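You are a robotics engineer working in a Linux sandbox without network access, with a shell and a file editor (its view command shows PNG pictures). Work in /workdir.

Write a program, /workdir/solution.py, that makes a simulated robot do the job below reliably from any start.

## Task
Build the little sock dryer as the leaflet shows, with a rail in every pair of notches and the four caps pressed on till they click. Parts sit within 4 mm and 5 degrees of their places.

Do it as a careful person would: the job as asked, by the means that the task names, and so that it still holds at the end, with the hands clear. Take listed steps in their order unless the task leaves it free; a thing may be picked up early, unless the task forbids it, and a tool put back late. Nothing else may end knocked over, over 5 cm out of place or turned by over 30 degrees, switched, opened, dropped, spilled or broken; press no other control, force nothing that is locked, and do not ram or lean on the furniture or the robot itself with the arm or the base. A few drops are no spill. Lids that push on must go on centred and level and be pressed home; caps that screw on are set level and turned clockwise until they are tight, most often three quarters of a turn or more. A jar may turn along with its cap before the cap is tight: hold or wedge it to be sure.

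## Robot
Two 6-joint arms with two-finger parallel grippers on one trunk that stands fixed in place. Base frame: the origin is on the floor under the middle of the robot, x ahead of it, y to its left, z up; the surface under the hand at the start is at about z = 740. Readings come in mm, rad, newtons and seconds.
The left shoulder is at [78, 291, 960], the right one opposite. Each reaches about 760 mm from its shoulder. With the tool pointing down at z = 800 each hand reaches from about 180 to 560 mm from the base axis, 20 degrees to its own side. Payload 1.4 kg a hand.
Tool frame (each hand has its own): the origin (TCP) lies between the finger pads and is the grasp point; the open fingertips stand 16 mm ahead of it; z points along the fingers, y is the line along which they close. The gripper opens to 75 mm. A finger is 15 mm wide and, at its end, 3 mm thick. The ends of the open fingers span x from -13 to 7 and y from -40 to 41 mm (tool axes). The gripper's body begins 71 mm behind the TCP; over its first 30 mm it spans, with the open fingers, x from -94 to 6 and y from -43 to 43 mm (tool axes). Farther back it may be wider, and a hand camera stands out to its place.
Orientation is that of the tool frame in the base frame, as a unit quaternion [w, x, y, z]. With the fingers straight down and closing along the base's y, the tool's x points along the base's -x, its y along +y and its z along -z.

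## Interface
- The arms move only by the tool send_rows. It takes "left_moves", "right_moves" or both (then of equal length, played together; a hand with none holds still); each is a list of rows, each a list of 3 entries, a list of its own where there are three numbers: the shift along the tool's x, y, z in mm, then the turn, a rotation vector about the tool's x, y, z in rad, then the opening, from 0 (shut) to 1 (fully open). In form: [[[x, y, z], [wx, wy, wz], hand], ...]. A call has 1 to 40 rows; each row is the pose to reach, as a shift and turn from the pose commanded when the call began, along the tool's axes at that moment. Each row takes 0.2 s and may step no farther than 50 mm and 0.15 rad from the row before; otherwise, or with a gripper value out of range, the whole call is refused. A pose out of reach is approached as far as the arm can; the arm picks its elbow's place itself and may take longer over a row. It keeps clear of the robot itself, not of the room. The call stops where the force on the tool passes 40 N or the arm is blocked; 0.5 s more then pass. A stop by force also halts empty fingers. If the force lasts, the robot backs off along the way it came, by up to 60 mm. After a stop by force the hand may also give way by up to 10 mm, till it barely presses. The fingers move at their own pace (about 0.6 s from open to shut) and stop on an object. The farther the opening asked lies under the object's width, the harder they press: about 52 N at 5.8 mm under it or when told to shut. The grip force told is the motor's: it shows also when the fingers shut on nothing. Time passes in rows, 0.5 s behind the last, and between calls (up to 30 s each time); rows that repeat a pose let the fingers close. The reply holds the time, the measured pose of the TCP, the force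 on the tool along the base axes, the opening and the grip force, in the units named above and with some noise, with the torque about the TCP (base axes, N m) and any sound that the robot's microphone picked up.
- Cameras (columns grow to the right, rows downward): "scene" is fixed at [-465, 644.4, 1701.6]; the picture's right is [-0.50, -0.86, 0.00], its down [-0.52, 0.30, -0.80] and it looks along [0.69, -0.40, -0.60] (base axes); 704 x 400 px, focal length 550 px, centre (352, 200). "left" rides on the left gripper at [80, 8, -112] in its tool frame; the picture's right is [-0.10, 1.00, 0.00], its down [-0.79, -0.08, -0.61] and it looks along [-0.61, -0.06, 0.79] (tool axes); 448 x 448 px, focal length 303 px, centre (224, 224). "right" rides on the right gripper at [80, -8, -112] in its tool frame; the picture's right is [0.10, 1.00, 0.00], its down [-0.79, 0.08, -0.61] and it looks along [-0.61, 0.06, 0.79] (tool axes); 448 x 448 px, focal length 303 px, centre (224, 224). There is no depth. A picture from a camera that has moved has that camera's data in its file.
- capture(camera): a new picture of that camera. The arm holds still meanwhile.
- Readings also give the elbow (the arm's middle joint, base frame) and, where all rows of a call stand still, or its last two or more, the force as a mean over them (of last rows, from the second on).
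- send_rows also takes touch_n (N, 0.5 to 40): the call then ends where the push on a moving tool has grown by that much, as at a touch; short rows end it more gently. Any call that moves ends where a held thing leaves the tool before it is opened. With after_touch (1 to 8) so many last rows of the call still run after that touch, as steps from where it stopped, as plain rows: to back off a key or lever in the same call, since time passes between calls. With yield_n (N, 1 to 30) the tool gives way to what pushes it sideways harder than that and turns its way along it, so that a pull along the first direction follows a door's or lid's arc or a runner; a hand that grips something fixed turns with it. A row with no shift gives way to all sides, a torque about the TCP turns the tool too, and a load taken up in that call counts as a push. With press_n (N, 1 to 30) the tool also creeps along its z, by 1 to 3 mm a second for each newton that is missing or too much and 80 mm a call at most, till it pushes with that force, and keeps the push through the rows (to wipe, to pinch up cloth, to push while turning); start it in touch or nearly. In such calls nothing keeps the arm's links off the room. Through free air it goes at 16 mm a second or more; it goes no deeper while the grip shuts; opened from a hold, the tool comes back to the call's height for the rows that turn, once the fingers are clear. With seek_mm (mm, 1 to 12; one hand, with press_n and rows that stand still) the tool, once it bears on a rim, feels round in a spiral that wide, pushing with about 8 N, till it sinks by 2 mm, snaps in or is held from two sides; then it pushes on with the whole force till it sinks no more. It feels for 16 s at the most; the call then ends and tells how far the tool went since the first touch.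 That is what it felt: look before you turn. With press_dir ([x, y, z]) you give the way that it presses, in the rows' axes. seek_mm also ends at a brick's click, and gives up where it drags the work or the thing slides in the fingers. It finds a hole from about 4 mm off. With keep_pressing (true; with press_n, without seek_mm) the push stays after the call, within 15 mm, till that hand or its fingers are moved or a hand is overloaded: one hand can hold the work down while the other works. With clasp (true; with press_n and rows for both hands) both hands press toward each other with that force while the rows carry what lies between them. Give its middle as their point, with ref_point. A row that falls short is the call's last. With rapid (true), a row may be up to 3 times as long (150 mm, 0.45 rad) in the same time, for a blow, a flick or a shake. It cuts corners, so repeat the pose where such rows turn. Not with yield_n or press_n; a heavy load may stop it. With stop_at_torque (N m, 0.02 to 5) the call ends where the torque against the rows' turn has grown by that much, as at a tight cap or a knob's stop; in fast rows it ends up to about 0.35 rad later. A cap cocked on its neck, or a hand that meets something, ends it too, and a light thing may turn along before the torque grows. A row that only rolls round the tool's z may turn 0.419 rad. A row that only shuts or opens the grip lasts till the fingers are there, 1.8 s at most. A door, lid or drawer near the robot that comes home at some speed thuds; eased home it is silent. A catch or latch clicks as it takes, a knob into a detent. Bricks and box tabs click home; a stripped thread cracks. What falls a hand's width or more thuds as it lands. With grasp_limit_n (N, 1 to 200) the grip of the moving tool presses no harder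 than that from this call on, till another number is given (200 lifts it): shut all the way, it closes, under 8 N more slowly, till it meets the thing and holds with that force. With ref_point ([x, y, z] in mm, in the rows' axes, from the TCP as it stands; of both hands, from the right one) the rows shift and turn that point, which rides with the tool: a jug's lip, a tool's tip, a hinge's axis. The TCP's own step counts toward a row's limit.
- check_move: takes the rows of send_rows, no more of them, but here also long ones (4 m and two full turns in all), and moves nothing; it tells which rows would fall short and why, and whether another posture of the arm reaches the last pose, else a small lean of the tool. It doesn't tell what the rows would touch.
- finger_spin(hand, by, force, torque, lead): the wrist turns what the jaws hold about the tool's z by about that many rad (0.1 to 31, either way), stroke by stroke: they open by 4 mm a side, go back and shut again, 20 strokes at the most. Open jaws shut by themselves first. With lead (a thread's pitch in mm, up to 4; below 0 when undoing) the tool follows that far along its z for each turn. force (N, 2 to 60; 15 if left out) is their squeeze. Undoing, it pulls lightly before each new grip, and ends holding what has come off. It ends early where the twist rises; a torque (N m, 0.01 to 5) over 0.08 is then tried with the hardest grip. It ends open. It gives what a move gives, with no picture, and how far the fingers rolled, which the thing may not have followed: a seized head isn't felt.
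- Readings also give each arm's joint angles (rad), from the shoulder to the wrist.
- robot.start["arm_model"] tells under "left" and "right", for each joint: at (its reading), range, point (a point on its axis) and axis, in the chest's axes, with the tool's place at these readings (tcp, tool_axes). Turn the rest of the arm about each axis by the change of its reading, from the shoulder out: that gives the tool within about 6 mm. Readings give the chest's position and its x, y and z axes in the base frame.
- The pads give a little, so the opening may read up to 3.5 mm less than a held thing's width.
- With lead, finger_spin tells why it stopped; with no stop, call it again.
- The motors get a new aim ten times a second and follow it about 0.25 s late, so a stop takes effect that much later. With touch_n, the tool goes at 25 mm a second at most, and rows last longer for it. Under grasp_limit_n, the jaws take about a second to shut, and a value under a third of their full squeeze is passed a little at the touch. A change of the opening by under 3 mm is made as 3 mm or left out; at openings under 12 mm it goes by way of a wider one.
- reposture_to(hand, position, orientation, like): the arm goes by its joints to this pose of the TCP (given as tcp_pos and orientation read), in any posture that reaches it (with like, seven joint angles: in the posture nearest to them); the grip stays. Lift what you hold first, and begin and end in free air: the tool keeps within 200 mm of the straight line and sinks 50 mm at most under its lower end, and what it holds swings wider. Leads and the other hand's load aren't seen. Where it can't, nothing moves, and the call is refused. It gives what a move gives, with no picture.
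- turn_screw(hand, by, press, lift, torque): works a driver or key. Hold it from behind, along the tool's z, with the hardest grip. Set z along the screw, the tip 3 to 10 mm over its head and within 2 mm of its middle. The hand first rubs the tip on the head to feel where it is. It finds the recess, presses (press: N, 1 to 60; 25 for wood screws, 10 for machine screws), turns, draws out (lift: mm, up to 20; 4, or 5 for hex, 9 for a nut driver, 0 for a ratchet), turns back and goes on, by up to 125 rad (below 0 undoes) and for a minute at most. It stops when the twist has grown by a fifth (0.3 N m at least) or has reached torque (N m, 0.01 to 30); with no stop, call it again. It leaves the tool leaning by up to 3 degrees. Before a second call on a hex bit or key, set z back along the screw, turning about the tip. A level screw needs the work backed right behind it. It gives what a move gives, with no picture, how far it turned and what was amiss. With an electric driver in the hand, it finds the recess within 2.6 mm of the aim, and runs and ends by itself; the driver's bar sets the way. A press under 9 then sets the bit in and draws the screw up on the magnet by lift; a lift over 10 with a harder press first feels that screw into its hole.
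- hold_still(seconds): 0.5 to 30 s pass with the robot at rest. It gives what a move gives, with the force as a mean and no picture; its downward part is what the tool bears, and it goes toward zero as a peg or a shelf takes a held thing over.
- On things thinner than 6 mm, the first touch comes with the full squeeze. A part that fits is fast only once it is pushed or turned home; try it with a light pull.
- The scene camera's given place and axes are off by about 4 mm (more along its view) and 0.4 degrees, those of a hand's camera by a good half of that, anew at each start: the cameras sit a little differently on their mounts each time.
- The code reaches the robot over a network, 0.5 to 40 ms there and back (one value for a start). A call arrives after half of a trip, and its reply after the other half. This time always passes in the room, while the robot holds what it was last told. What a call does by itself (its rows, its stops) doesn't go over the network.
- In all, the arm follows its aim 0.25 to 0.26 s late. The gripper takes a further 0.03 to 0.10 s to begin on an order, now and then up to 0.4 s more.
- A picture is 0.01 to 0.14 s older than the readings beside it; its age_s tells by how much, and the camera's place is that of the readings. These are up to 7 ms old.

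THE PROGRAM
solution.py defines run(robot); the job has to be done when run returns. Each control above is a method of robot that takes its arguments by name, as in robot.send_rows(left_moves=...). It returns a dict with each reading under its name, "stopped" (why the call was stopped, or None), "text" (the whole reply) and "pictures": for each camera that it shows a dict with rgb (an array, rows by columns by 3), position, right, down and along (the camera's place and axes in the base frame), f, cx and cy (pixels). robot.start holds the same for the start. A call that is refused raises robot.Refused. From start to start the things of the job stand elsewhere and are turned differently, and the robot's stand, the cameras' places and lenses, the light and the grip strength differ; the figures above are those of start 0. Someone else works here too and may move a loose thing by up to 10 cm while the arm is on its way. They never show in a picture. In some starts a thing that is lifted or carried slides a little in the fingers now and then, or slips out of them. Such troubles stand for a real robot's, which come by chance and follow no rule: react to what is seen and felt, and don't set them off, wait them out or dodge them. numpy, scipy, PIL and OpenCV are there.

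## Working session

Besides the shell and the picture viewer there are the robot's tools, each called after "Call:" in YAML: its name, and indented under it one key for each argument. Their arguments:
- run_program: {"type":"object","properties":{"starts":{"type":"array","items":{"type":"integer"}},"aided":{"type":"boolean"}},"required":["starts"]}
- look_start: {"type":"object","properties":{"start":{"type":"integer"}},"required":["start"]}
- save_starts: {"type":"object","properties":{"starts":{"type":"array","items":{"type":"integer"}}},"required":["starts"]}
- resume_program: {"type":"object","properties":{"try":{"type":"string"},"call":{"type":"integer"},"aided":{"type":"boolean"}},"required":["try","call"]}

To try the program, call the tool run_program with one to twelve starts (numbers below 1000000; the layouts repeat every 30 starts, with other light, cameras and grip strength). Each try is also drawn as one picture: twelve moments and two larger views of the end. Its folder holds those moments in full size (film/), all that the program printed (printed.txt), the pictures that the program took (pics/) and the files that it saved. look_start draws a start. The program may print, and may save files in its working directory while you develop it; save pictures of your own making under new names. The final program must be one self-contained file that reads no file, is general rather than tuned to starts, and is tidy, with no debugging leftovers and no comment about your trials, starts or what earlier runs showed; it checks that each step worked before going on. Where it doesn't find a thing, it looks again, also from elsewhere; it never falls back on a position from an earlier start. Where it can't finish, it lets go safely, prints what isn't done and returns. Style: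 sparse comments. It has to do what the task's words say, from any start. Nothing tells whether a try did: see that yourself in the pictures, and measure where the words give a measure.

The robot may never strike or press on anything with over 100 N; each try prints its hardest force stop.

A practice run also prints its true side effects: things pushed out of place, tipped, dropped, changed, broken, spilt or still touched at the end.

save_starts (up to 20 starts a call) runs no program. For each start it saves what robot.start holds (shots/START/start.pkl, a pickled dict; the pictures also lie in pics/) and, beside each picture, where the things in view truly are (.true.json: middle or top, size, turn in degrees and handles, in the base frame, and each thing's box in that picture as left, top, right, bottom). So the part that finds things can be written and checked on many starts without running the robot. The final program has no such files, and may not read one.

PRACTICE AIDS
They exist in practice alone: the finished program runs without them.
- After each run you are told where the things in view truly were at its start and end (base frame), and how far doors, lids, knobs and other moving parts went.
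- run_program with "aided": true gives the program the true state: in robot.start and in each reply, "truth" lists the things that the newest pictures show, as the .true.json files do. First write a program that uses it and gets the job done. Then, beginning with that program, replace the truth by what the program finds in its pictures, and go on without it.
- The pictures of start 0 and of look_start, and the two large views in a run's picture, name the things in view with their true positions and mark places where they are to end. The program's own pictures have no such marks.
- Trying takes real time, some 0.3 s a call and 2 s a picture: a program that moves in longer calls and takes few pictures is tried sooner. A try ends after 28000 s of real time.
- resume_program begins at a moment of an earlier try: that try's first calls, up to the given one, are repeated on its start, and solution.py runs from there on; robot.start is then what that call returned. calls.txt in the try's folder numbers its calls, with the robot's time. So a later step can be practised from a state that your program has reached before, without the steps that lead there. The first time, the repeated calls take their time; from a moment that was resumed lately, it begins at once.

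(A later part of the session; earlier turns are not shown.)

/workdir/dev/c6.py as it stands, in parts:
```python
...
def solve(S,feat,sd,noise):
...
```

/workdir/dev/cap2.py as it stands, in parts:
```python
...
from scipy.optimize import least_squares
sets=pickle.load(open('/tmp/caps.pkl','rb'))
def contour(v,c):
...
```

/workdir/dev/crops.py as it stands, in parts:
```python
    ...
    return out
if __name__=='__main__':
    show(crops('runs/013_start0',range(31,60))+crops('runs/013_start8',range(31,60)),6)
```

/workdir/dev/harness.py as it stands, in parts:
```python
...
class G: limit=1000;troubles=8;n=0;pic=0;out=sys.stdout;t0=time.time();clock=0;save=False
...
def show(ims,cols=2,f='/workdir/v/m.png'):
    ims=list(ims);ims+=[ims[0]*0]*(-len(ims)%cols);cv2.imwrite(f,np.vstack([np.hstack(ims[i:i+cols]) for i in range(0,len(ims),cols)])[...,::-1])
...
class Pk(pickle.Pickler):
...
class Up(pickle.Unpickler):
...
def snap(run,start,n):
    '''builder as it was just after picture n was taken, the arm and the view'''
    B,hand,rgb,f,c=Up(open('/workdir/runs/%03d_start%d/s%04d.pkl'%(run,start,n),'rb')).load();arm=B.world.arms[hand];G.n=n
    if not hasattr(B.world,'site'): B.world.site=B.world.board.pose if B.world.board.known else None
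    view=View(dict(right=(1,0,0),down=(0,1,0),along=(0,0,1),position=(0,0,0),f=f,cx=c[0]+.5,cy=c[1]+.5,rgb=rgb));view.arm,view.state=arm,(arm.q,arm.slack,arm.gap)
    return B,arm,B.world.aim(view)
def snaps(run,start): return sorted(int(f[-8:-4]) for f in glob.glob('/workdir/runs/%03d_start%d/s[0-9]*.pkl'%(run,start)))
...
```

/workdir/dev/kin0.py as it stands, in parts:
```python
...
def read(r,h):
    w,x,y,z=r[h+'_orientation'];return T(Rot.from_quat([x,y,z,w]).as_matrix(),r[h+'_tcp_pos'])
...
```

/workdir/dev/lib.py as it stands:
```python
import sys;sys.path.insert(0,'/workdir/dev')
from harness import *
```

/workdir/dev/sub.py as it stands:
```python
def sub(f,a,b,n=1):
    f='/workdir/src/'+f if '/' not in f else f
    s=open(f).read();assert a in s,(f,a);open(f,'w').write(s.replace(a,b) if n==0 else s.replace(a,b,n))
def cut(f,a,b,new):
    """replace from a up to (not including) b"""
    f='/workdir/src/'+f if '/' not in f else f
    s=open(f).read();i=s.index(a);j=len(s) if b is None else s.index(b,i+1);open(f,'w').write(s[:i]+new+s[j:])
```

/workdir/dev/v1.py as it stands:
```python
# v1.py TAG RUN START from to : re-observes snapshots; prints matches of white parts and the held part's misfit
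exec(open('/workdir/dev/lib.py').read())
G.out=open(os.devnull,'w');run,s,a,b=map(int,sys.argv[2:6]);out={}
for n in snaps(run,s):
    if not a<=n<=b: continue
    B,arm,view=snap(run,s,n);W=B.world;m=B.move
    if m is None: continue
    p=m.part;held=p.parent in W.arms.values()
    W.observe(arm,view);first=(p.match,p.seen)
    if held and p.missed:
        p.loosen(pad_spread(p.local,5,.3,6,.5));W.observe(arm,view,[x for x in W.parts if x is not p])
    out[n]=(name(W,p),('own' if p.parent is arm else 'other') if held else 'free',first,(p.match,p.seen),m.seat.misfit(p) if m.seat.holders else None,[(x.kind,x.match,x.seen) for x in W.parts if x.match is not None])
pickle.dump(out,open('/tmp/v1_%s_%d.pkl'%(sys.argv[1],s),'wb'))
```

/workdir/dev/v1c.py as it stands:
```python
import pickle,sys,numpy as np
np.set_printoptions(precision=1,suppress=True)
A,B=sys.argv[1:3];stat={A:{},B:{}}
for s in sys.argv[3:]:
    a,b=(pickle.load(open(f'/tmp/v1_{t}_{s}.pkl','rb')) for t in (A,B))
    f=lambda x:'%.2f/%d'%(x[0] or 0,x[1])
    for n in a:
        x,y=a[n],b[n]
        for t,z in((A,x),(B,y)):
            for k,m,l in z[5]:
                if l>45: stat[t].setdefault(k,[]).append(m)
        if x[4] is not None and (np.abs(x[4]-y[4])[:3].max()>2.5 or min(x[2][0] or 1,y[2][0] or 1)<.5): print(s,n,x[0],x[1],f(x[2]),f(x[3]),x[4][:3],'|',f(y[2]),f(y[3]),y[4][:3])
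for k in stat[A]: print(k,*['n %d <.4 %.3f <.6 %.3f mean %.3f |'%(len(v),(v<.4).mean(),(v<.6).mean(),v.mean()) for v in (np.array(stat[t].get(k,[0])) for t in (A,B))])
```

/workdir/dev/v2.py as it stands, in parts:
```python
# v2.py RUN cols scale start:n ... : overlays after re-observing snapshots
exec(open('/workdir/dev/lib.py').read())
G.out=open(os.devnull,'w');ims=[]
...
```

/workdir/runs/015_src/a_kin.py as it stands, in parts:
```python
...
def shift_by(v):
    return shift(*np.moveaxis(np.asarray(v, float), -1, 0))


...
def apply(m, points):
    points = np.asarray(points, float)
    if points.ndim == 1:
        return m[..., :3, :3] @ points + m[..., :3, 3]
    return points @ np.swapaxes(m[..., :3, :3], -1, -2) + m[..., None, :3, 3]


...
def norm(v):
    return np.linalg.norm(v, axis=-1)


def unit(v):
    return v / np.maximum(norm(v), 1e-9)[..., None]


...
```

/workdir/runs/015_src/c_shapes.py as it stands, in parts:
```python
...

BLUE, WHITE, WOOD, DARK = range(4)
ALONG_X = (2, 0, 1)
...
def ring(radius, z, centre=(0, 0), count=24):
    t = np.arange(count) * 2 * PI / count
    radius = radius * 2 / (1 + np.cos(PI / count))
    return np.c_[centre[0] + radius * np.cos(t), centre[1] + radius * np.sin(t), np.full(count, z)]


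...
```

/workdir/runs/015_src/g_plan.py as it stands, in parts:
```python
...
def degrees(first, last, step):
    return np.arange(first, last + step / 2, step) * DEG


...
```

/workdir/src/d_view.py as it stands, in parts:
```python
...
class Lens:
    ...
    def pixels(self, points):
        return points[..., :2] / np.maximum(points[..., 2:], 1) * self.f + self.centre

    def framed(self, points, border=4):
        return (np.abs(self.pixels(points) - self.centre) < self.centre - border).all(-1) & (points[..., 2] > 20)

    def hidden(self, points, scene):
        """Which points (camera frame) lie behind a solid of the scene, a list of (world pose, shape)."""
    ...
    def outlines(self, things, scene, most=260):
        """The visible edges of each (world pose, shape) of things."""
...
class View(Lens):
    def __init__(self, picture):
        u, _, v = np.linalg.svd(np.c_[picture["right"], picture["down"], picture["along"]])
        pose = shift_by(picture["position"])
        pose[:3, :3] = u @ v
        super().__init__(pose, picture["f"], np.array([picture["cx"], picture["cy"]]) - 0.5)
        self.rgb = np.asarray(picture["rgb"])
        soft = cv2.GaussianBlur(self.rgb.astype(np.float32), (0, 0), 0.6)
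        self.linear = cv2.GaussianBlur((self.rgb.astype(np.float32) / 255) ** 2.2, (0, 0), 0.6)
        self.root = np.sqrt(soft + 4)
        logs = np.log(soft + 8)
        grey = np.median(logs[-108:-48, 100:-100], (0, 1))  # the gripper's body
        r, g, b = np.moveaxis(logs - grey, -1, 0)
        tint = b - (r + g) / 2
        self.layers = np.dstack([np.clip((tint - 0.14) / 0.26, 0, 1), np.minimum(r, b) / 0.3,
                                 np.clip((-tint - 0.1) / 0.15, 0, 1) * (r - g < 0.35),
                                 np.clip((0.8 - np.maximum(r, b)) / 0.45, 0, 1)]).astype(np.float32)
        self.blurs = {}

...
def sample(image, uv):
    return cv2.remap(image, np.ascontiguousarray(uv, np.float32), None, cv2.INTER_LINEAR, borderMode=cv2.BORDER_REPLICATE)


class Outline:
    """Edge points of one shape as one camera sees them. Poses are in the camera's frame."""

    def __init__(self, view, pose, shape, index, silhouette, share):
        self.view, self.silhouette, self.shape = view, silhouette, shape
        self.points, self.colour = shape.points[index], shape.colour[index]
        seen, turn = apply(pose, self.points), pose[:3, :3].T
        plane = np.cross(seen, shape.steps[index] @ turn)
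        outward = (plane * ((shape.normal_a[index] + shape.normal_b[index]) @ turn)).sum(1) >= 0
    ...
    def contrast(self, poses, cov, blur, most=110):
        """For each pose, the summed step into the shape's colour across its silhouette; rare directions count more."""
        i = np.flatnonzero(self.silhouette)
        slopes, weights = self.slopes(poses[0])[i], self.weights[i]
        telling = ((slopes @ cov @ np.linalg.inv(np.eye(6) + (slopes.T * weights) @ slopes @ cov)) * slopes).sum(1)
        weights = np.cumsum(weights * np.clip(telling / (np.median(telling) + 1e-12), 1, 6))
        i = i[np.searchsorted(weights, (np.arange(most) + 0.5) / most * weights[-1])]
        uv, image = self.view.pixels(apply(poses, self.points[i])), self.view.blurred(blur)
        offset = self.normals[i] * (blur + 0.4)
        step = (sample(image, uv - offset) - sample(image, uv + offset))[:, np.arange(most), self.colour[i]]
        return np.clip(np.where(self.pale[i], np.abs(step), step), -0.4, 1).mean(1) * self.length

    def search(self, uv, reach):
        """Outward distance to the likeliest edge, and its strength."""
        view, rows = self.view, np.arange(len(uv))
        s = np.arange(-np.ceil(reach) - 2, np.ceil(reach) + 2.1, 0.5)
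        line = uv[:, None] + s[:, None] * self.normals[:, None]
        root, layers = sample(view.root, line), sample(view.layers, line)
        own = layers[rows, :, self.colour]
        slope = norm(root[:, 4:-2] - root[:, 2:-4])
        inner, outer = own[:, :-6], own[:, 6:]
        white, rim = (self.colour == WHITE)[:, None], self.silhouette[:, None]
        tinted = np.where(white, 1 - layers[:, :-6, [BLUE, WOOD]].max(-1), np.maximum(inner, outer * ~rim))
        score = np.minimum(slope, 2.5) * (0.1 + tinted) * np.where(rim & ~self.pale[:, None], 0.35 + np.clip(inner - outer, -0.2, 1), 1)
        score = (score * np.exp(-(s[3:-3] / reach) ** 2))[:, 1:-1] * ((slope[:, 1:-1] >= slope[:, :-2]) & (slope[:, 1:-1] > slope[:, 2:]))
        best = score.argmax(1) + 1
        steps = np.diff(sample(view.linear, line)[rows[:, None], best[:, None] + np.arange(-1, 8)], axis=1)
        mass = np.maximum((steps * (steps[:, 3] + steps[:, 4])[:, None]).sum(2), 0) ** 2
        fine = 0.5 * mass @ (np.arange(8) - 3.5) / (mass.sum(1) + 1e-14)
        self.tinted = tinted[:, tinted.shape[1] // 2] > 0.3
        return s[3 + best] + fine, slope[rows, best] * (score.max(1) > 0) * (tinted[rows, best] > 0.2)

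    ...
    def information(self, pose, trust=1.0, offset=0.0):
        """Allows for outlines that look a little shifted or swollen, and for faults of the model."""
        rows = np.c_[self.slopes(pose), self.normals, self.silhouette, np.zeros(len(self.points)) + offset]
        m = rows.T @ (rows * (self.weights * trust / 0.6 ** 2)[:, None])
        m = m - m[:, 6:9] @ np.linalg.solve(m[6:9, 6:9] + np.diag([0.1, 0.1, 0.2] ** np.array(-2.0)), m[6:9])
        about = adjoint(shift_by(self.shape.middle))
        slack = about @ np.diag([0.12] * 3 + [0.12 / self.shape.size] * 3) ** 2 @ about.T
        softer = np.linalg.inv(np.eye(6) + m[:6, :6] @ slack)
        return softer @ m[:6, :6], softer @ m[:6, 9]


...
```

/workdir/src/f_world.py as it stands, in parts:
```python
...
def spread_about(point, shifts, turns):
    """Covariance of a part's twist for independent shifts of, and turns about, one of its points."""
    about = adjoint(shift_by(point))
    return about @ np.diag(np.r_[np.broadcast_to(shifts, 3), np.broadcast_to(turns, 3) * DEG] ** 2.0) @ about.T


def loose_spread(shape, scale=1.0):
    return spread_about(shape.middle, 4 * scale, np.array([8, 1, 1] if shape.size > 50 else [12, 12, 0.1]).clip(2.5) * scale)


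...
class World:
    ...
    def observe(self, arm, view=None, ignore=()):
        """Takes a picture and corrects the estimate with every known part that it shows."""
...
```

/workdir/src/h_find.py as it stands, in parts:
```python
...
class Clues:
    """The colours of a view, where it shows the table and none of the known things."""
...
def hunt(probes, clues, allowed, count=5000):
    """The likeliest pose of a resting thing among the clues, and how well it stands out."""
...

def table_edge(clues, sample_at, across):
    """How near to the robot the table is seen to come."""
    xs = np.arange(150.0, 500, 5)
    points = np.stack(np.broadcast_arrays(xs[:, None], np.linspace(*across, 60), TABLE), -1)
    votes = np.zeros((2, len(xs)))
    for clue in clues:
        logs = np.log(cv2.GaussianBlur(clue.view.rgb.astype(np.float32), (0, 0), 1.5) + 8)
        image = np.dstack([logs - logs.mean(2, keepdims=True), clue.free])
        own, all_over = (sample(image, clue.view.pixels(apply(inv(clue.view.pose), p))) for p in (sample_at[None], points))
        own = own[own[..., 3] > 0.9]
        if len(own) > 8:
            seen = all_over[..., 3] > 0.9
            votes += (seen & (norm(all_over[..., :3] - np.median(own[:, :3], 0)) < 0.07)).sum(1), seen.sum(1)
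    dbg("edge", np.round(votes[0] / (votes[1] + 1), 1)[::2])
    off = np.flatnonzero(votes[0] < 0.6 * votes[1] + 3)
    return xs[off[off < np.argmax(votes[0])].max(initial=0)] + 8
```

```bash
cd /workdir && python3 -c "
import cv2,numpy as np
print(cv2.remap(np.zeros((9,9,5),'f'),np.ones((2,3,2),'f'),None,cv2.INTER_LINEAR,borderMode=cv2.BORDER_REPLICATE).shape,cv2.GaussianBlur(np.zeros((9,9,5),'f'),(0,0),1).shape)"
rm -rf /tmp/srcA /tmp/srcB; cp -r src /tmp/srcA; cp -r src /tmp/srcB; python3 - <<'E'
exec(open('/workdir/dev/sub.py').read())
sub('/tmp/srcA/d_view.py','np.minimum(r, b) / 0.3,','np.minimum(r, b) / 0.45 - np.clip(g - (r + b) / 2, -0.04, 0.1) / 0.06,')
f='/tmp/srcB/d_view.py'
sub(f,'np.clip((0.8 - np.maximum(r, b)) / 0.45, 0, 1)]).astype','np.clip((0.8 - np.maximum(r, b)) / 0.45, 0, 1),\n np.maximum(np.clip(g - (r + b) / 2, -0.04, 0.07) / 0.06, np.clip(np.abs(tint) / 0.2 - 0.6, -1, 1.2))]).astype')
sub(f,'''        step = (sample(image, uv - offset) - sample(image, uv + offset))[:, np.arange(most), self.colour[i]]
        return np.clip(np.where(self.pale[i], np.abs(step), step), -0.4, 1).mean(1) * self.length
''','''        return np.clip(inward(sample(image, uv - offset) - sample(image, uv + offset), self.colour[i]), -0.4, 1).mean(1) * self.length
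''')
sub(f,'class Outline:','''def inward(step, colour):
    """How much a change of the layers looks like stepping into things of these colours."""
    white = np.minimum(np.maximum(step[..., WHITE], -0.6 * step[..., WHITE]), 1) * 0.6 - 0.7 * step[..., 4]
    return np.where(colour == WHITE, white, np.take_along_axis(step, np.broadcast_to(colour[..., None], step.shape[:-1] + (1,)), -1)[..., 0])


class Outline:''')
sub(f,'np.where(rim & ~self.pale[:, None], 0.35 + np.clip(inner - outer, -0.2, 1), 1)','np.where(rim, 0.35 + np.clip(inward(layers[:, :-6] - layers[:, 6:], self.colour[:, None]), -0.2, 1), 1)')
E
for s in 7 9 10 12; do SRC=/tmp/srcA python3 dev/v1.py A 15 $s 0 270; SRC=/tmp/srcB python3 dev/v1.py B 15 $s 0 270; done; python3 dev/v1c.py new A 7 9 10 12 | tail -8; python3 dev/v1c.py A B 7 9 10 12 | sed 's/  */ /g'
```

```text
(2, 3, 5) (9, 9, 5)
base n 117 <.4 0.000 <.6 0.009 mean 0.911 | n 117 <.4 0.000 <.6 0.009 mean 0.910 |
board n 96 <.4 0.052 <.6 0.146 mean 0.785 | n 96 <.4 0.052 <.6 0.135 mean 0.784 |
upright n 254 <.4 0.098 <.6 0.157 mean 0.767 | n 253 <.4 0.075 <.6 0.134 mean 0.782 |
wide n 142 <.4 0.014 <.6 0.063 mean 0.872 | n 142 <.4 0.014 <.6 0.063 mean 0.871 |
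narrow n 76 <.4 0.105 <.6 0.237 mean 0.761 | n 76 <.4 0.105 <.6 0.237 mean 0.761 |
tray n 71 <.4 0.042 <.6 0.268 mean 0.733 | n 71 <.4 0.028 <.6 0.268 mean 0.735 |
rail n 291 <.4 0.048 <.6 0.107 mean 0.797 | n 291 <.4 0.038 <.6 0.089 mean 0.809 |
cap n 18 <.4 0.056 <.6 0.111 mean 0.850 | n 17 <.4 0.059 <.6 0.118 mean 0.849 |
7 118 up0 free 0.18/204 0.18/204 [-3.3 12.1 0. ] | 0.32/232 0.32/232 [-3.3 12.1 0. ]
7 124 up0 free 0.40/164 0.40/164 [-1.5 12.4 -1.1] | 0.40/164 0.40/164 [-1.5 12.4 -1.1]
7 149 up0 own 0.49/88 0.49/88 [ 1.7 -0.1 46.3] | 0.49/88 0.49/88 [ 1.7 -0.1 46.3]
7 161 up0 other 0.43/214 0.43/214 [-2.2 0.9 42.2] | 0.45/214 0.45/214 [-2.2 0.9 42.2]
7 163 up0 other 0.10/218 0.93/211 [-13.4 0.2 41.3] | 0.10/217 0.93/211 [-13.3 0.2 41.3]
7 176 up0 free 0.44/336 0.44/336 [-0.1 13.3 -0.5] | 0.43/339 0.43/339 [-0.1 13.3 -0.5]
7 183 up0 free 0.13/151 0.13/151 [-0.1 12.8 -0.3] | 0.75/151 0.75/151 [10.2 12.2 -0.5]
7 195 up0 free 0.68/115 0.68/115 [ 0.3 -0.1 -9. ] | 0.09/114 0.09/114 [ 0.3 -0.1 -9.2]
7 267 up2 own 0.84/318 0.84/318 [-4.4 -6.4 38.8] | 0.84/315 0.84/315 [ -5.2 -10.9 38.9]
9 135 up1 other 0.01/288 0.78/294 [ 8.9 26.7 33.8] | 0.06/302 0.81/289 [ 9.6 26.2 35.3]
9 158 up1 free 0.31/90 0.31/90 [0. 0. 0.] | 0.48/93 0.48/93 [0. 0. 0.]
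9 159 up1 free 0.34/159 0.34/159 [0. 0. 0.] | 0.46/119 0.46/119 [0. 0. 0.]
9 162 up1 free 0.14/196 0.14/196 [0. 0. 0.] | 0.16/200 0.16/200 [0. 0. 0.]
9 164 up1 free 0.06/306 0.06/306 [0. 0. 0.] | 0.07/323 0.07/323 [0. 0. 0.]
9 248 up2 other 0.36/179 0.34/179 [ 0.2 -16.9 46.7] | 0.56/169 0.56/169 [ -4.7 -31.4 48.1]
9 250 up2 other 0.29/192 0.23/222 [ -4.7 -31.4 48.1] | 0.36/190 0.20/253 [ -4.7 -31.4 48.1]
10 98 up0 free 0.42/179 0.42/179 [ 0. -0. 0.] | 0.89/189 0.89/189 [ 1.1 0.8 -0. ]
10 116 up0 free 0.27/170 0.27/170 [ 3.7 -3.9 -5.5] | 0.23/171 0.23/171 [ 3.7 -3.9 -5.5]
10 153 up0 free 0.83/126 0.83/126 [-0.4 -0.6 4. ] | 0.89/124 0.89/124 [-0.8 -1. -4.3]
10 154 up0 free 0.47/105 0.47/105 [ 0. -0. -0.] | 0.87/116 0.87/116 [-0.2 -0.1 0.5]
10 206 up2 free 0.93/453 0.93/453 [-1.1 -2.1 -1.7] | 0.93/451 0.93/451 [ 0.1 0.5 -1.8]
10 207 up2 free 0.02/372 0.02/372 [ 1.7 3.7 -7.6] | 0.04/369 0.04/369 [ 1.7 3.7 -7.6]
10 210 up2 free 0.06/180 0.06/180 [ 1.6 3.7 -7.7] | 0.04/173 0.04/173 [ 1.6 3.7 -7.7]
10 239 up2 free 0.27/138 0.27/138 [ 0. -0. 0.] | 0.49/140 0.49/140 [ 0. -0. 0.]
10 243 up2 free 0.53/346 0.53/346 [ 1.5 5.3 -9.6] | 0.46/335 0.46/335 [ 0. -0. 0.]
10 246 up2 free 0.48/248 0.48/248 [ 0. -0. 0.] | 0.24/252 0.24/252 [ 0. -0. 0.]
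10 248 up2 free 0.31/144 0.31/144 [-3.1 3.8 -8.4] | 0.22/145 0.22/145 [-3.1 3.8 -8.4]
12 85 up0 own 0.95/95 0.95/95 [-2.8 -5.2 43.4] | 0.91/94 0.91/94 [-2.8 -4.3 40.1]
12 139 up2 free 0.91/307 0.91/307 [-0.1 0.1 0.4] | 0.89/307 0.89/307 [-0.8 0.1 -4.6]
12 187 up3 other 0.28/181 0.92/154 [-1. -1.2 59.4] | 0.35/178 0.92/154 [-1. -1.2 59.5]
12 189 up3 other 0.36/233 0.43/196 [ 2.9 0.7 46.9] | 0.38/233 0.28/201 [ 2.9 0.7 46.9]
12 211 up1 own 0.67/112 0.67/112 [-1.3 -5.3 45.8] | 0.37/108 0.85/100 [ 2.9 -32.7 48.6]
12 224 up1 free 0.96/328 0.96/328 [-0.3 0.2 0.2] | 0.94/331 0.94/331 [-1.3 0.5 -5.4]
12 239 up1 own 0.70/305 0.70/305 [-2.4 -6.3 54. ] | 0.60/233 0.60/233 [-3.8 -1.8 45.5]
12 241 up1 other 0.12/206 0.79/156 [ 14.8 -12.8 60.1] | 0.14/206 0.78/156 [ 13.9 -12.5 60.1]
12 260 up1 free 0.10/266 0.10/266 [-0. 0. 0.] | 0.17/238 0.17/238 [-0. 0. 0.]
12 261 up1 free 0.01/149 0.01/149 [-0. 0. 0.] | 0.29/188 0.29/188 [-0. 0. 0.]
12 264 up1 free 0.05/326 0.05/326 [-0. 0. 0.] | 0.14/285 0.14/285 [-0. -0. 0.]
base n 117 <.4 0.000 <.6 0.009 mean 0.910 | n 117 <.4 0.000 <.6 0.009 mean 0.910 |
board n 96 <.4 0.052 <.6 0.135 mean 0.784 | n 96 <.4 0.052 <.6 0.146 mean 0.787 |
upright n 253 <.4 0.075 <.6 0.134 mean 0.782 | n 256 <.4 0.070 <.6 0.129 mean 0.786 |
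wide n 142 <.4 0.014 <.6 0.063 mean 0.871 | n 142 <.4 0.014 <.6 0.063 mean 0.871 |
narrow n 76 <.4 0.105 <.6 0.237 mean 0.761 | n 76 <.4 0.092 <.6 0.237 mean 0.762 |
tray n 71 <.4 0.028 <.6 0.268 mean 0.735 | n 71 <.4 0.042 <.6 0.282 mean 0.732 |
rail n 291 <.4 0.038 <.6 0.089 mean 0.809 | n 291 <.4 0.034 <.6 0.082 mean 0.823 |
cap n 17 <.4 0.059 <.6 0.118 mean 0.849 | n 16 <.4 0.062 <.6 0.062 mean 0.872 |
```

```bash
cd /workdir && python3 - <<'E'
exec(open('/workdir/dev/sub.py').read())
f='d_view.py'
sub('c_shapes.py','BLUE, WHITE, WOOD, DARK = range(4)','BLUE, WHITE, WOOD, DARK, BRIGHT = range(5)')
cut(f,'        tint = b - (r + g) / 2','        self.blurs = {}','''        tint, green = b - (r + g) / 2, np.clip(g - (r + b) / 2, -0.04, 0.1)
        self.layers = np.dstack([np.clip((tint - 0.14) / 0.26, 0, 1), np.minimum(r, b) / 0.45 - green / 0.06,
                                 np.clip((-tint - 0.1) / 0.15, 0, 1) * (r - g < 0.35),
                                 np.clip((0.8 - np.maximum(r, b)) / 0.45, 0, 1), g / 0.3]).astype(np.float32)
''')
sub(f,'''        step = (sample(image, uv - offset) - sample(image, uv + offset))[:, np.arange(most), self.colour[i]]
''','''        layer = np.where(self.pale, BRIGHT, self.colour)[i]
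        step = (sample(image, uv - offset) - sample(image, uv + offset))[:, np.arange(most), layer]
''')
cut(f,'        score = np.minimum(slope, 2.5)','        score = (score','''        inward = np.where(rim & ~self.pale[:, None], inner - outer, 0.65)
        score = np.minimum(slope, 2.5) * (0.1 + tinted) * (0.35 + np.clip(inward, -0.2, 1))
''')
sub(f,'* (tinted[rows, best] > 0.2)','* (tinted[rows, best] > 0.2) * (inward[rows, best] > -0.4)')
sub(f,'''        m = m - m[:, 6:9] @ np.linalg.solve(m[6:9, 6:9] + np.diag([0.1, 0.1, 0.2] ** np.array(-2.0)), m[6:9])''','''        faults = np.array([0.1, 0.1, 0.2]) * (1 + 1.5 * (self.colour == WHITE).mean())
        m = m - m[:, 6:9] @ np.linalg.solve(m[6:9, 6:9] + np.diag(faults ** -2), m[6:9])''')
E
for s in 7 9 10 12; do python3 dev/v1.py C 15 $s 0 270; done;  python3 dev/v1c.py A C 7 9 10 12 | sed 's/  */ /g'; cat /tmp/rs?.txt
```

```text
7 118 up0 free 0.18/204 0.18/204 [-3.3 12.1 0. ] | 0.19/204 0.19/204 [-3.3 12.1 0. ]
7 124 up0 free 0.40/164 0.40/164 [-1.5 12.4 -1.1] | 0.40/164 0.40/164 [-1.5 12.4 -1.1]
7 149 up0 own 0.49/88 0.49/88 [ 1.7 -0.1 46.3] | 0.37/90 0.88/79 [-13.7 -1.1 46.5]
7 150 up0 other 0.54/201 0.54/201 [ 1.9 -3.7 47. ] | 0.34/201 0.70/197 [-13.7 -3.3 52.8]
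7 160 up0 own 0.56/87 0.56/87 [-0.9 1.3 42.5] | 0.46/89 0.46/89 [ 0.3 1.4 42.5]
7 161 up0 other 0.43/214 0.43/214 [-2.2 0.9 42.2] | 0.21/214 0.59/198 [-15.5 0.3 50.5]
7 163 up0 other 0.10/218 0.93/211 [-13.4 0.2 41.3] | 0.08/215 0.92/211 [-13.3 -0. 41.3]
7 176 up0 free 0.44/336 0.44/336 [-0.1 13.3 -0.5] | 0.45/336 0.45/336 [-0.1 13.3 -0.5]
7 183 up0 free 0.13/151 0.13/151 [-0.1 12.8 -0.3] | 0.62/151 0.62/151 [10. 12.3 -0.5]
7 204 up0 own 0.84/95 0.84/95 [-4.9 -0.3 45.9] | 0.74/95 0.74/95 [-1. -0.8 45.9]
9 113 up1 own 0.61/119 0.61/119 [ 2.9 -0.6 47.9] | 0.64/121 0.64/121 [ 1.9 -4.5 48.8]
9 135 up1 other 0.01/288 0.78/294 [ 8.9 26.7 33.8] | 0.01/286 0.80/298 [ 8.1 27.4 31.8]
9 158 up1 free 0.31/90 0.31/90 [0. 0. 0.] | 0.44/92 0.44/92 [0. 0. 0.]
9 159 up1 free 0.34/159 0.34/159 [0. 0. 0.] | 0.27/159 0.27/159 [0. 0. 0.]
9 162 up1 free 0.14/196 0.14/196 [0. 0. 0.] | 0.11/183 0.11/183 [0. 0. 0.]
9 164 up1 free 0.06/306 0.06/306 [0. 0. 0.] | 0.06/308 0.06/308 [0. 0. 0.]
9 248 up2 other 0.36/179 0.34/179 [ 0.2 -16.9 46.7] | 0.54/169 0.54/169 [ -4.3 -31.7 48.2]
9 250 up2 other 0.29/192 0.23/222 [ -4.7 -31.4 48.1] | 0.32/190 0.25/225 [ -4.7 -31.4 48.1]
10 98 up0 free 0.42/179 0.42/179 [ 0. -0. 0.] | 0.87/189 0.87/189 [ 1.2 1. -0.2]
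10 116 up0 free 0.27/170 0.27/170 [ 3.7 -3.9 -5.5] | 0.26/170 0.26/170 [ 3.7 -3.9 -5.5]
10 153 up0 free 0.83/126 0.83/126 [-0.4 -0.6 4. ] | 0.89/124 0.89/124 [-0.8 -0.9 -4.3]
10 154 up0 free 0.47/105 0.47/105 [ 0. -0. -0.] | 0.57/102 0.57/102 [ 0.8 -0.8 0. ]
10 157 up0 free 0.70/124 0.70/124 [ 2.7 -1.9 -2.7] | 0.89/147 0.89/147 [ 0.1 0.1 -0.6]
10 206 up2 free 0.93/453 0.93/453 [-1.1 -2.1 -1.7] | 0.93/452 0.93/452 [ 0.1 0.4 -1.4]
10 207 up2 free 0.02/372 0.02/372 [ 1.7 3.7 -7.6] | 0.01/370 0.01/370 [ 1.7 3.7 -7.6]
10 210 up2 free 0.06/180 0.06/180 [ 1.6 3.7 -7.7] | 0.04/188 0.04/188 [ 1.6 3.7 -7.7]
10 212 up2 free 0.61/302 0.61/302 [ -0.3 0.1 -14.5] | 0.12/296 0.12/296 [ 1.6 3.7 -7.7]
10 239 up2 free 0.27/138 0.27/138 [ 0. -0. 0.] | 0.27/137 0.27/137 [ 0. -0. 0.]
10 243 up2 free 0.53/346 0.53/346 [ 1.5 5.3 -9.6] | 0.48/329 0.48/329 [ 0. -0. 0.]
10 246 up2 free 0.48/248 0.48/248 [ 0. -0. 0.] | 0.43/250 0.43/250 [ 0. -0. 0.]
10 248 up2 free 0.31/144 0.31/144 [-3.1 3.8 -8.4] | 0.29/147 0.29/147 [-3.1 3.8 -8.4]
12 187 up3 other 0.28/181 0.92/154 [-1. -1.2 59.4] | 0.24/178 0.86/154 [-1.1 -1.5 59.5]
12 189 up3 other 0.36/233 0.43/196 [ 2.9 0.7 46.9] | 0.39/233 0.47/197 [ 3. 0.7 46.9]
12 241 up1 other 0.12/206 0.79/156 [ 14.8 -12.8 60.1] | 0.02/205 0.74/158 [ 18.4 -14.2 58.7]
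12 260 up1 free 0.10/266 0.10/266 [-0. 0. 0.] | 0.15/336 0.15/336 [-0. 0. 0.]
12 261 up1 free 0.01/149 0.01/149 [-0. 0. 0.] | 0.27/191 0.27/191 [-0. -0. 0.]
12 264 up1 free 0.05/326 0.05/326 [-0. 0. 0.] | 0.04/339 0.04/339 [-0. 0. 0.]
base n 117 <.4 0.000 <.6 0.009 mean 0.910 | n 117 <.4 0.000 <.6 0.009 mean 0.909 |
board n 96 <.4 0.052 <.6 0.135 mean 0.784 | n 96 <.4 0.052 <.6 0.146 mean 0.782 |
upright n 253 <.4 0.075 <.6 0.134 mean 0.782 | n 254 <.4 0.067 <.6 0.134 mean 0.777 |
wide n 142 <.4 0.014 <.6 0.063 mean 0.871 | n 142 <.4 0.014 <.6 0.063 mean 0.860 |
narrow n 76 <.4 0.105 <.6 0.237 mean 0.761 | n 76 <.4 0.105 <.6 0.276 mean 0.749 |
tray n 71 <.4 0.028 <.6 0.268 mean 0.735 | n 71 <.4 0.014 <.6 0.254 mean 0.736 |
rail n 291 <.4 0.038 <.6 0.089 mean 0.809 | n 291 <.4 0.041 <.6 0.107 mean 0.798 |
cap n 17 <.4 0.059 <.6 0.118 mean 0.849 | n 17 <.4 0.059 <.6 0.059 mean 0.849 |
done1
done2
```

```bash
cd /workdir && cat > dev/cap3.py <<'E'
# collects the close views of caps (inspect) from snapshots -> /tmp/caps.pkl
exec(open('/workdir/dev/lib.py').read())
G.out=open(os.devnull,'w');sets=[]
for run,s in [tuple(map(int,a.split(':'))) for a in sys.argv[1:]]:
    L=open('/workdir/runs/%03d_start%d/log.txt'%(run,s)).read().split('\n');S=snaps(run,s);done=set()
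    for l in L:
        m=re.match(r'\[(\d+)\] guess cap',l)
        if not m or int(m[1]) in done or int(m[1]) not in S: continue
        n=int(m[1]);done.add(n);views=[]
        for k in S[S.index(n)-2:S.index(n)+1]:
            B,arm,view=snap(run,s,k);bl=[p for p in B.world.parts if p.blocking]
            if not bl: break
            v=B.world.observe(arm,view);v.arm=None;views.append((v.rgb,v.pose,v.f,v.centre,v.screens))
        if len(views)==3: sets.append(((run,s,n),views,B.world.scene(),bl[0].pose))
Pk(open('/tmp/caps.pkl','wb')).dump(sets);print(len(sets))
E
python3 dev/cap3.py 15:2 15:3 15:4 15:6
cat > dev/cap4.py <<'E'
exec(open('/workdir/dev/lib.py').read())
def mkview(rgb,pose,f,c,screens):
    v=View(dict(right=pose[:3,0],down=pose[:3,1],along=pose[:3,2],position=pose[:3,3],f=f,cx=c[0]+.5,cy=c[1]+.5,rgb=rgb));v.screens=screens;return v
sets=Up(open('/tmp/caps.pkl','rb')).load();cap=SHAPES['cap']
def crops(views,pose,scene,tag):
    out=[]
    for v in views:
        x,y=np.clip(v.pixels(apply(inv(v.pose)@pose,cap.middle)),0,447).astype(int);im=np.pad(v.rgb,((28,28),(28,28),(0,0)))[y:y+56,x:x+56]
        im=cv2.resize(im,None,fx=3,fy=3,interpolation=cv2.INTER_CUBIC);o=v.outlines([(pose,cap)],scene+[(pose,cap)])[0]
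        for p,s in zip((v.pixels(apply(inv(v.pose)@pose,o.points))-(x-28,y-28)+.5)*3-.5,o.silhouette): cv2.circle(im,(int(p[0]*4),int(p[1]*4)),3,(255,0,0) if s else (255,255,0),-1,cv2.LINE_AA,2)
        out.append(im)
    im=np.hstack(out);cv2.putText(im,tag,(3,12),0,.45,(255,0,255),1);return im
if __name__=='__main__':
    ims=[];keep=[]
    for key,vs,scene,pose in sets:
        views=[mkview(*v) for v in vs];clues=[Clues(v,[x for x in scene if x[1] not in(SHAPES['board'],SHAPES['tray'])]) for v in views];mid=apply(pose,cap.middle)
        gs=[pose]+[p for p,s in [hunt(pr,clues,lambda x:norm(x[:,:2]-mid[:2])<100) for pr in PROBES['cap']] if s>.3]
        p,sh,l=max([fit(cap,g,loose_spread(cap),views,scene) for g in gs],key=lambda f:f[1]**2*f[2])
        if l>50: ims.append(crops(views,p,scene,'%d %s %.2f'%(len(keep),key[1:],sh)));keep.append((key,vs,scene,p))
    show(ims,3);Pk(open('/tmp/caps2.pkl','wb')).dump(keep)
E
python3 dev/cap4.py
```

```text
23
```

View /workdir/v/m.png

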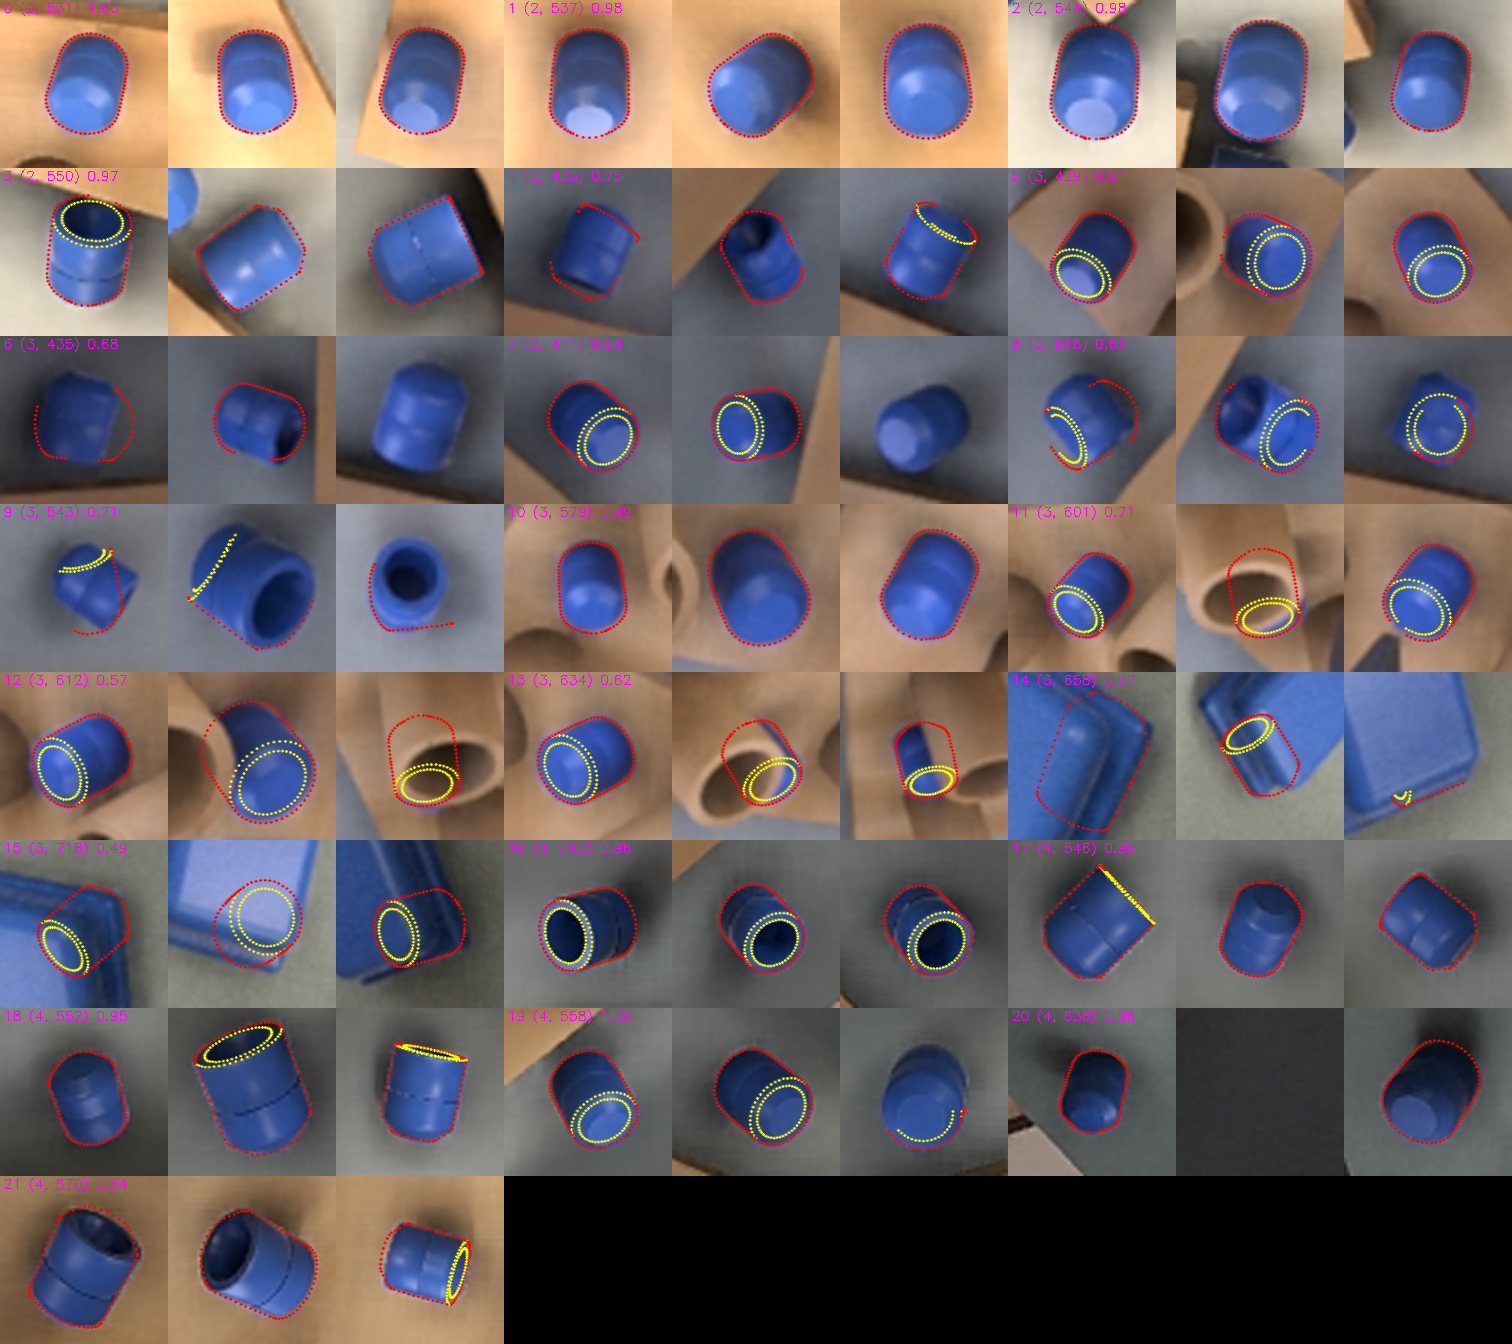

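```bash
cd /workdir && python3 - <<'E'
exec(open('/workdir/dev/sub.py').read())
sub('h_find.py','def table_edge(','''def hollowness(view, pose, scene):
    """How much the darkness of a cap's two ends, as far as they face a camera, speaks for its pose."""
    pose, score = inv(view.pose) @ pose, 0.0
    for z, outward in ((0, -1), (CAP_HEIGHT, 1)):
        points = apply(pose, np.vstack([ring(r, z + min(r - 5, 0) * 0, count=12) for r in (2, 4, 7.3)]))
        facing = -outward * pose[:3, 2] @ unit(points.mean(0))
        if facing > 0.2 and view.framed(points).all() and view.hidden(points, scene).mean() < 0.25:
            blue = sample(view.rgb, view.pixels(points)[None])[0, :, 2]
            dark = 1 - blue[:24].mean() / (np.median(blue[24:]) + 1)
            score += min(2 * facing, 1) * (np.clip(dark - 0.2, -0.2, 0.25) if z == 0 else -np.clip(dark - 0.15, 0, 0.3))
    return score


def turn_cap(guess, views, scene):
    """A cap's outline hardly tells how it rests, so all ways are tried: pose, share and length matched."""
    shape, tried = SHAPES["cap"], []
    middle = shift_by(apply(guess, shape.middle))
    ways = [(middle @ turn @ shift_by(-shape.middle), (1.5, 1.5, 0.1), 0) for turn in (np.eye(4), rot(1, PI))]
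    ways += [(middle @ rot(2, yaw) @ LYING @ shift_by(-shape.middle), (18, 1.5, 0.1), 0) for yaw in degrees(0, 320, 40)]
    for pose, turns, doubt in ways + [(guess @ flip, (12, 12, 0.1), 0.2) for flip in (np.eye(4), RESTS["cap"][2])]:
        pose = fit(shape, pose, spread_about(shape.middle, 2.5, turns), views, scene, 300)[0]
        singly = [fit(shape, pose, spread_about(shape.middle, 0.8, 0.1), [view], scene, 60) for view in views]
        length = sum(f[2] for f in singly)
        share = length / (sum(f[2] / f[1] for f in singly if f[1]) + 1e-9)
        dark = sum(hollowness(view, f[0], scene) for view, f in zip(views, singly))
        tried.append((share + length / 1500 + 0.6 * dark - doubt, pose, share, length))
    dbg("cap ways", np.array([t[0] for t in tried]) * 100)
    return max(tried, key=lambda t: t[0])[1:]


def table_edge('''.replace(' + min(r - 5, 0) * 0',''))
E
cat > dev/cap5.py <<'E'
__name__='x';exec(open('/workdir/dev/cap4.py').read())
ims=[]
for k,(key,vs,scene,pose) in enumerate(Up(open('/tmp/caps2.pkl','rb')).load()):
    views=[mkview(*v) for v in vs];G.n=k;t=time.time()
    p,sh,l=turn_cap(pose,views,scene);ims.append(crops(views,p,scene,'%d %.2f %.0f'%(k,sh,np.degrees(np.arccos(p[2,2])))))
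print(time.time()-t);show(ims,3)
E
python3 dev/cap5.py | sed 's/  */ /g; s/\.[0-9]* / /g'
```

```text
[0] cap ways [119 83 53 59 61 62 65 69 60 64 53 99 63.5]
[1] cap ways [119 80 43 51 48 54 63 62 49 51 50 99 60.9]
[2] cap ways [118 83 59 38 38 44 55 57 69 55 57 99 63.4]
[3] cap ways [ 64 23 47 126 126 126 54 44 98 99 86 106 63.8]
[4] cap ways [ 71 26 100 96 58 106 105 105 40 40 99 76 86.7]
[5] cap ways [110 74 43 44 47 49 35 52 44 50 53 54 90.3]
[6] cap ways [ 58 50 89 82 40 43 111 107 41 55 86 56 49.9]
[7] cap ways [110 85 57 66 64 66 62 71 71 70 67 66 89.7]
[8] cap ways [ 63 62 92 81 28 110 110 111 41 28 92 55 45.8]
[9] cap ways [78 71 75 72 76 68 76 78 79 80 67 61 61 ]
[10] cap ways [120 81 51 50 39 48 40 56 51 53 49 100 60.6]
[11] cap ways [85 45 35 37 35 24 38 57 50 84 18 26 64.8]
[12] cap ways [74 74 26 31 24 59 58 55 54 36 28 57 54.4]
[13] cap ways [74 37 23 32 33 32 37 46 51 53 12 18 54.3]
[14] cap ways [46 18 73 63 65 60 59 58 32 43 69 41 50.4]
[15] cap ways [59 19 44 65 69 59 62 61 53 55 42 3 34.5]
[16] cap ways [ 86 157 72 72 79 83 66 71 81 80 79 137 61.5]
[17] cap ways [ 65 31 62 118 119 118 42 82 94 89 44 98 72.9]
[18] cap ways [ 76 30 40 54 110 109 63 57 91 89 91 89 61.5]
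[19] cap ways [115 91 78 67 62 65 69 70 74 74 80 71 95.3]
[20] cap ways [108 83 55 48 63 63 60 62 64 60 47 89 62.9]
[21] cap ways [ 84 14 107 105 47 57 106 106 106 44 107 84 87.1]
3.1426353454589844
```

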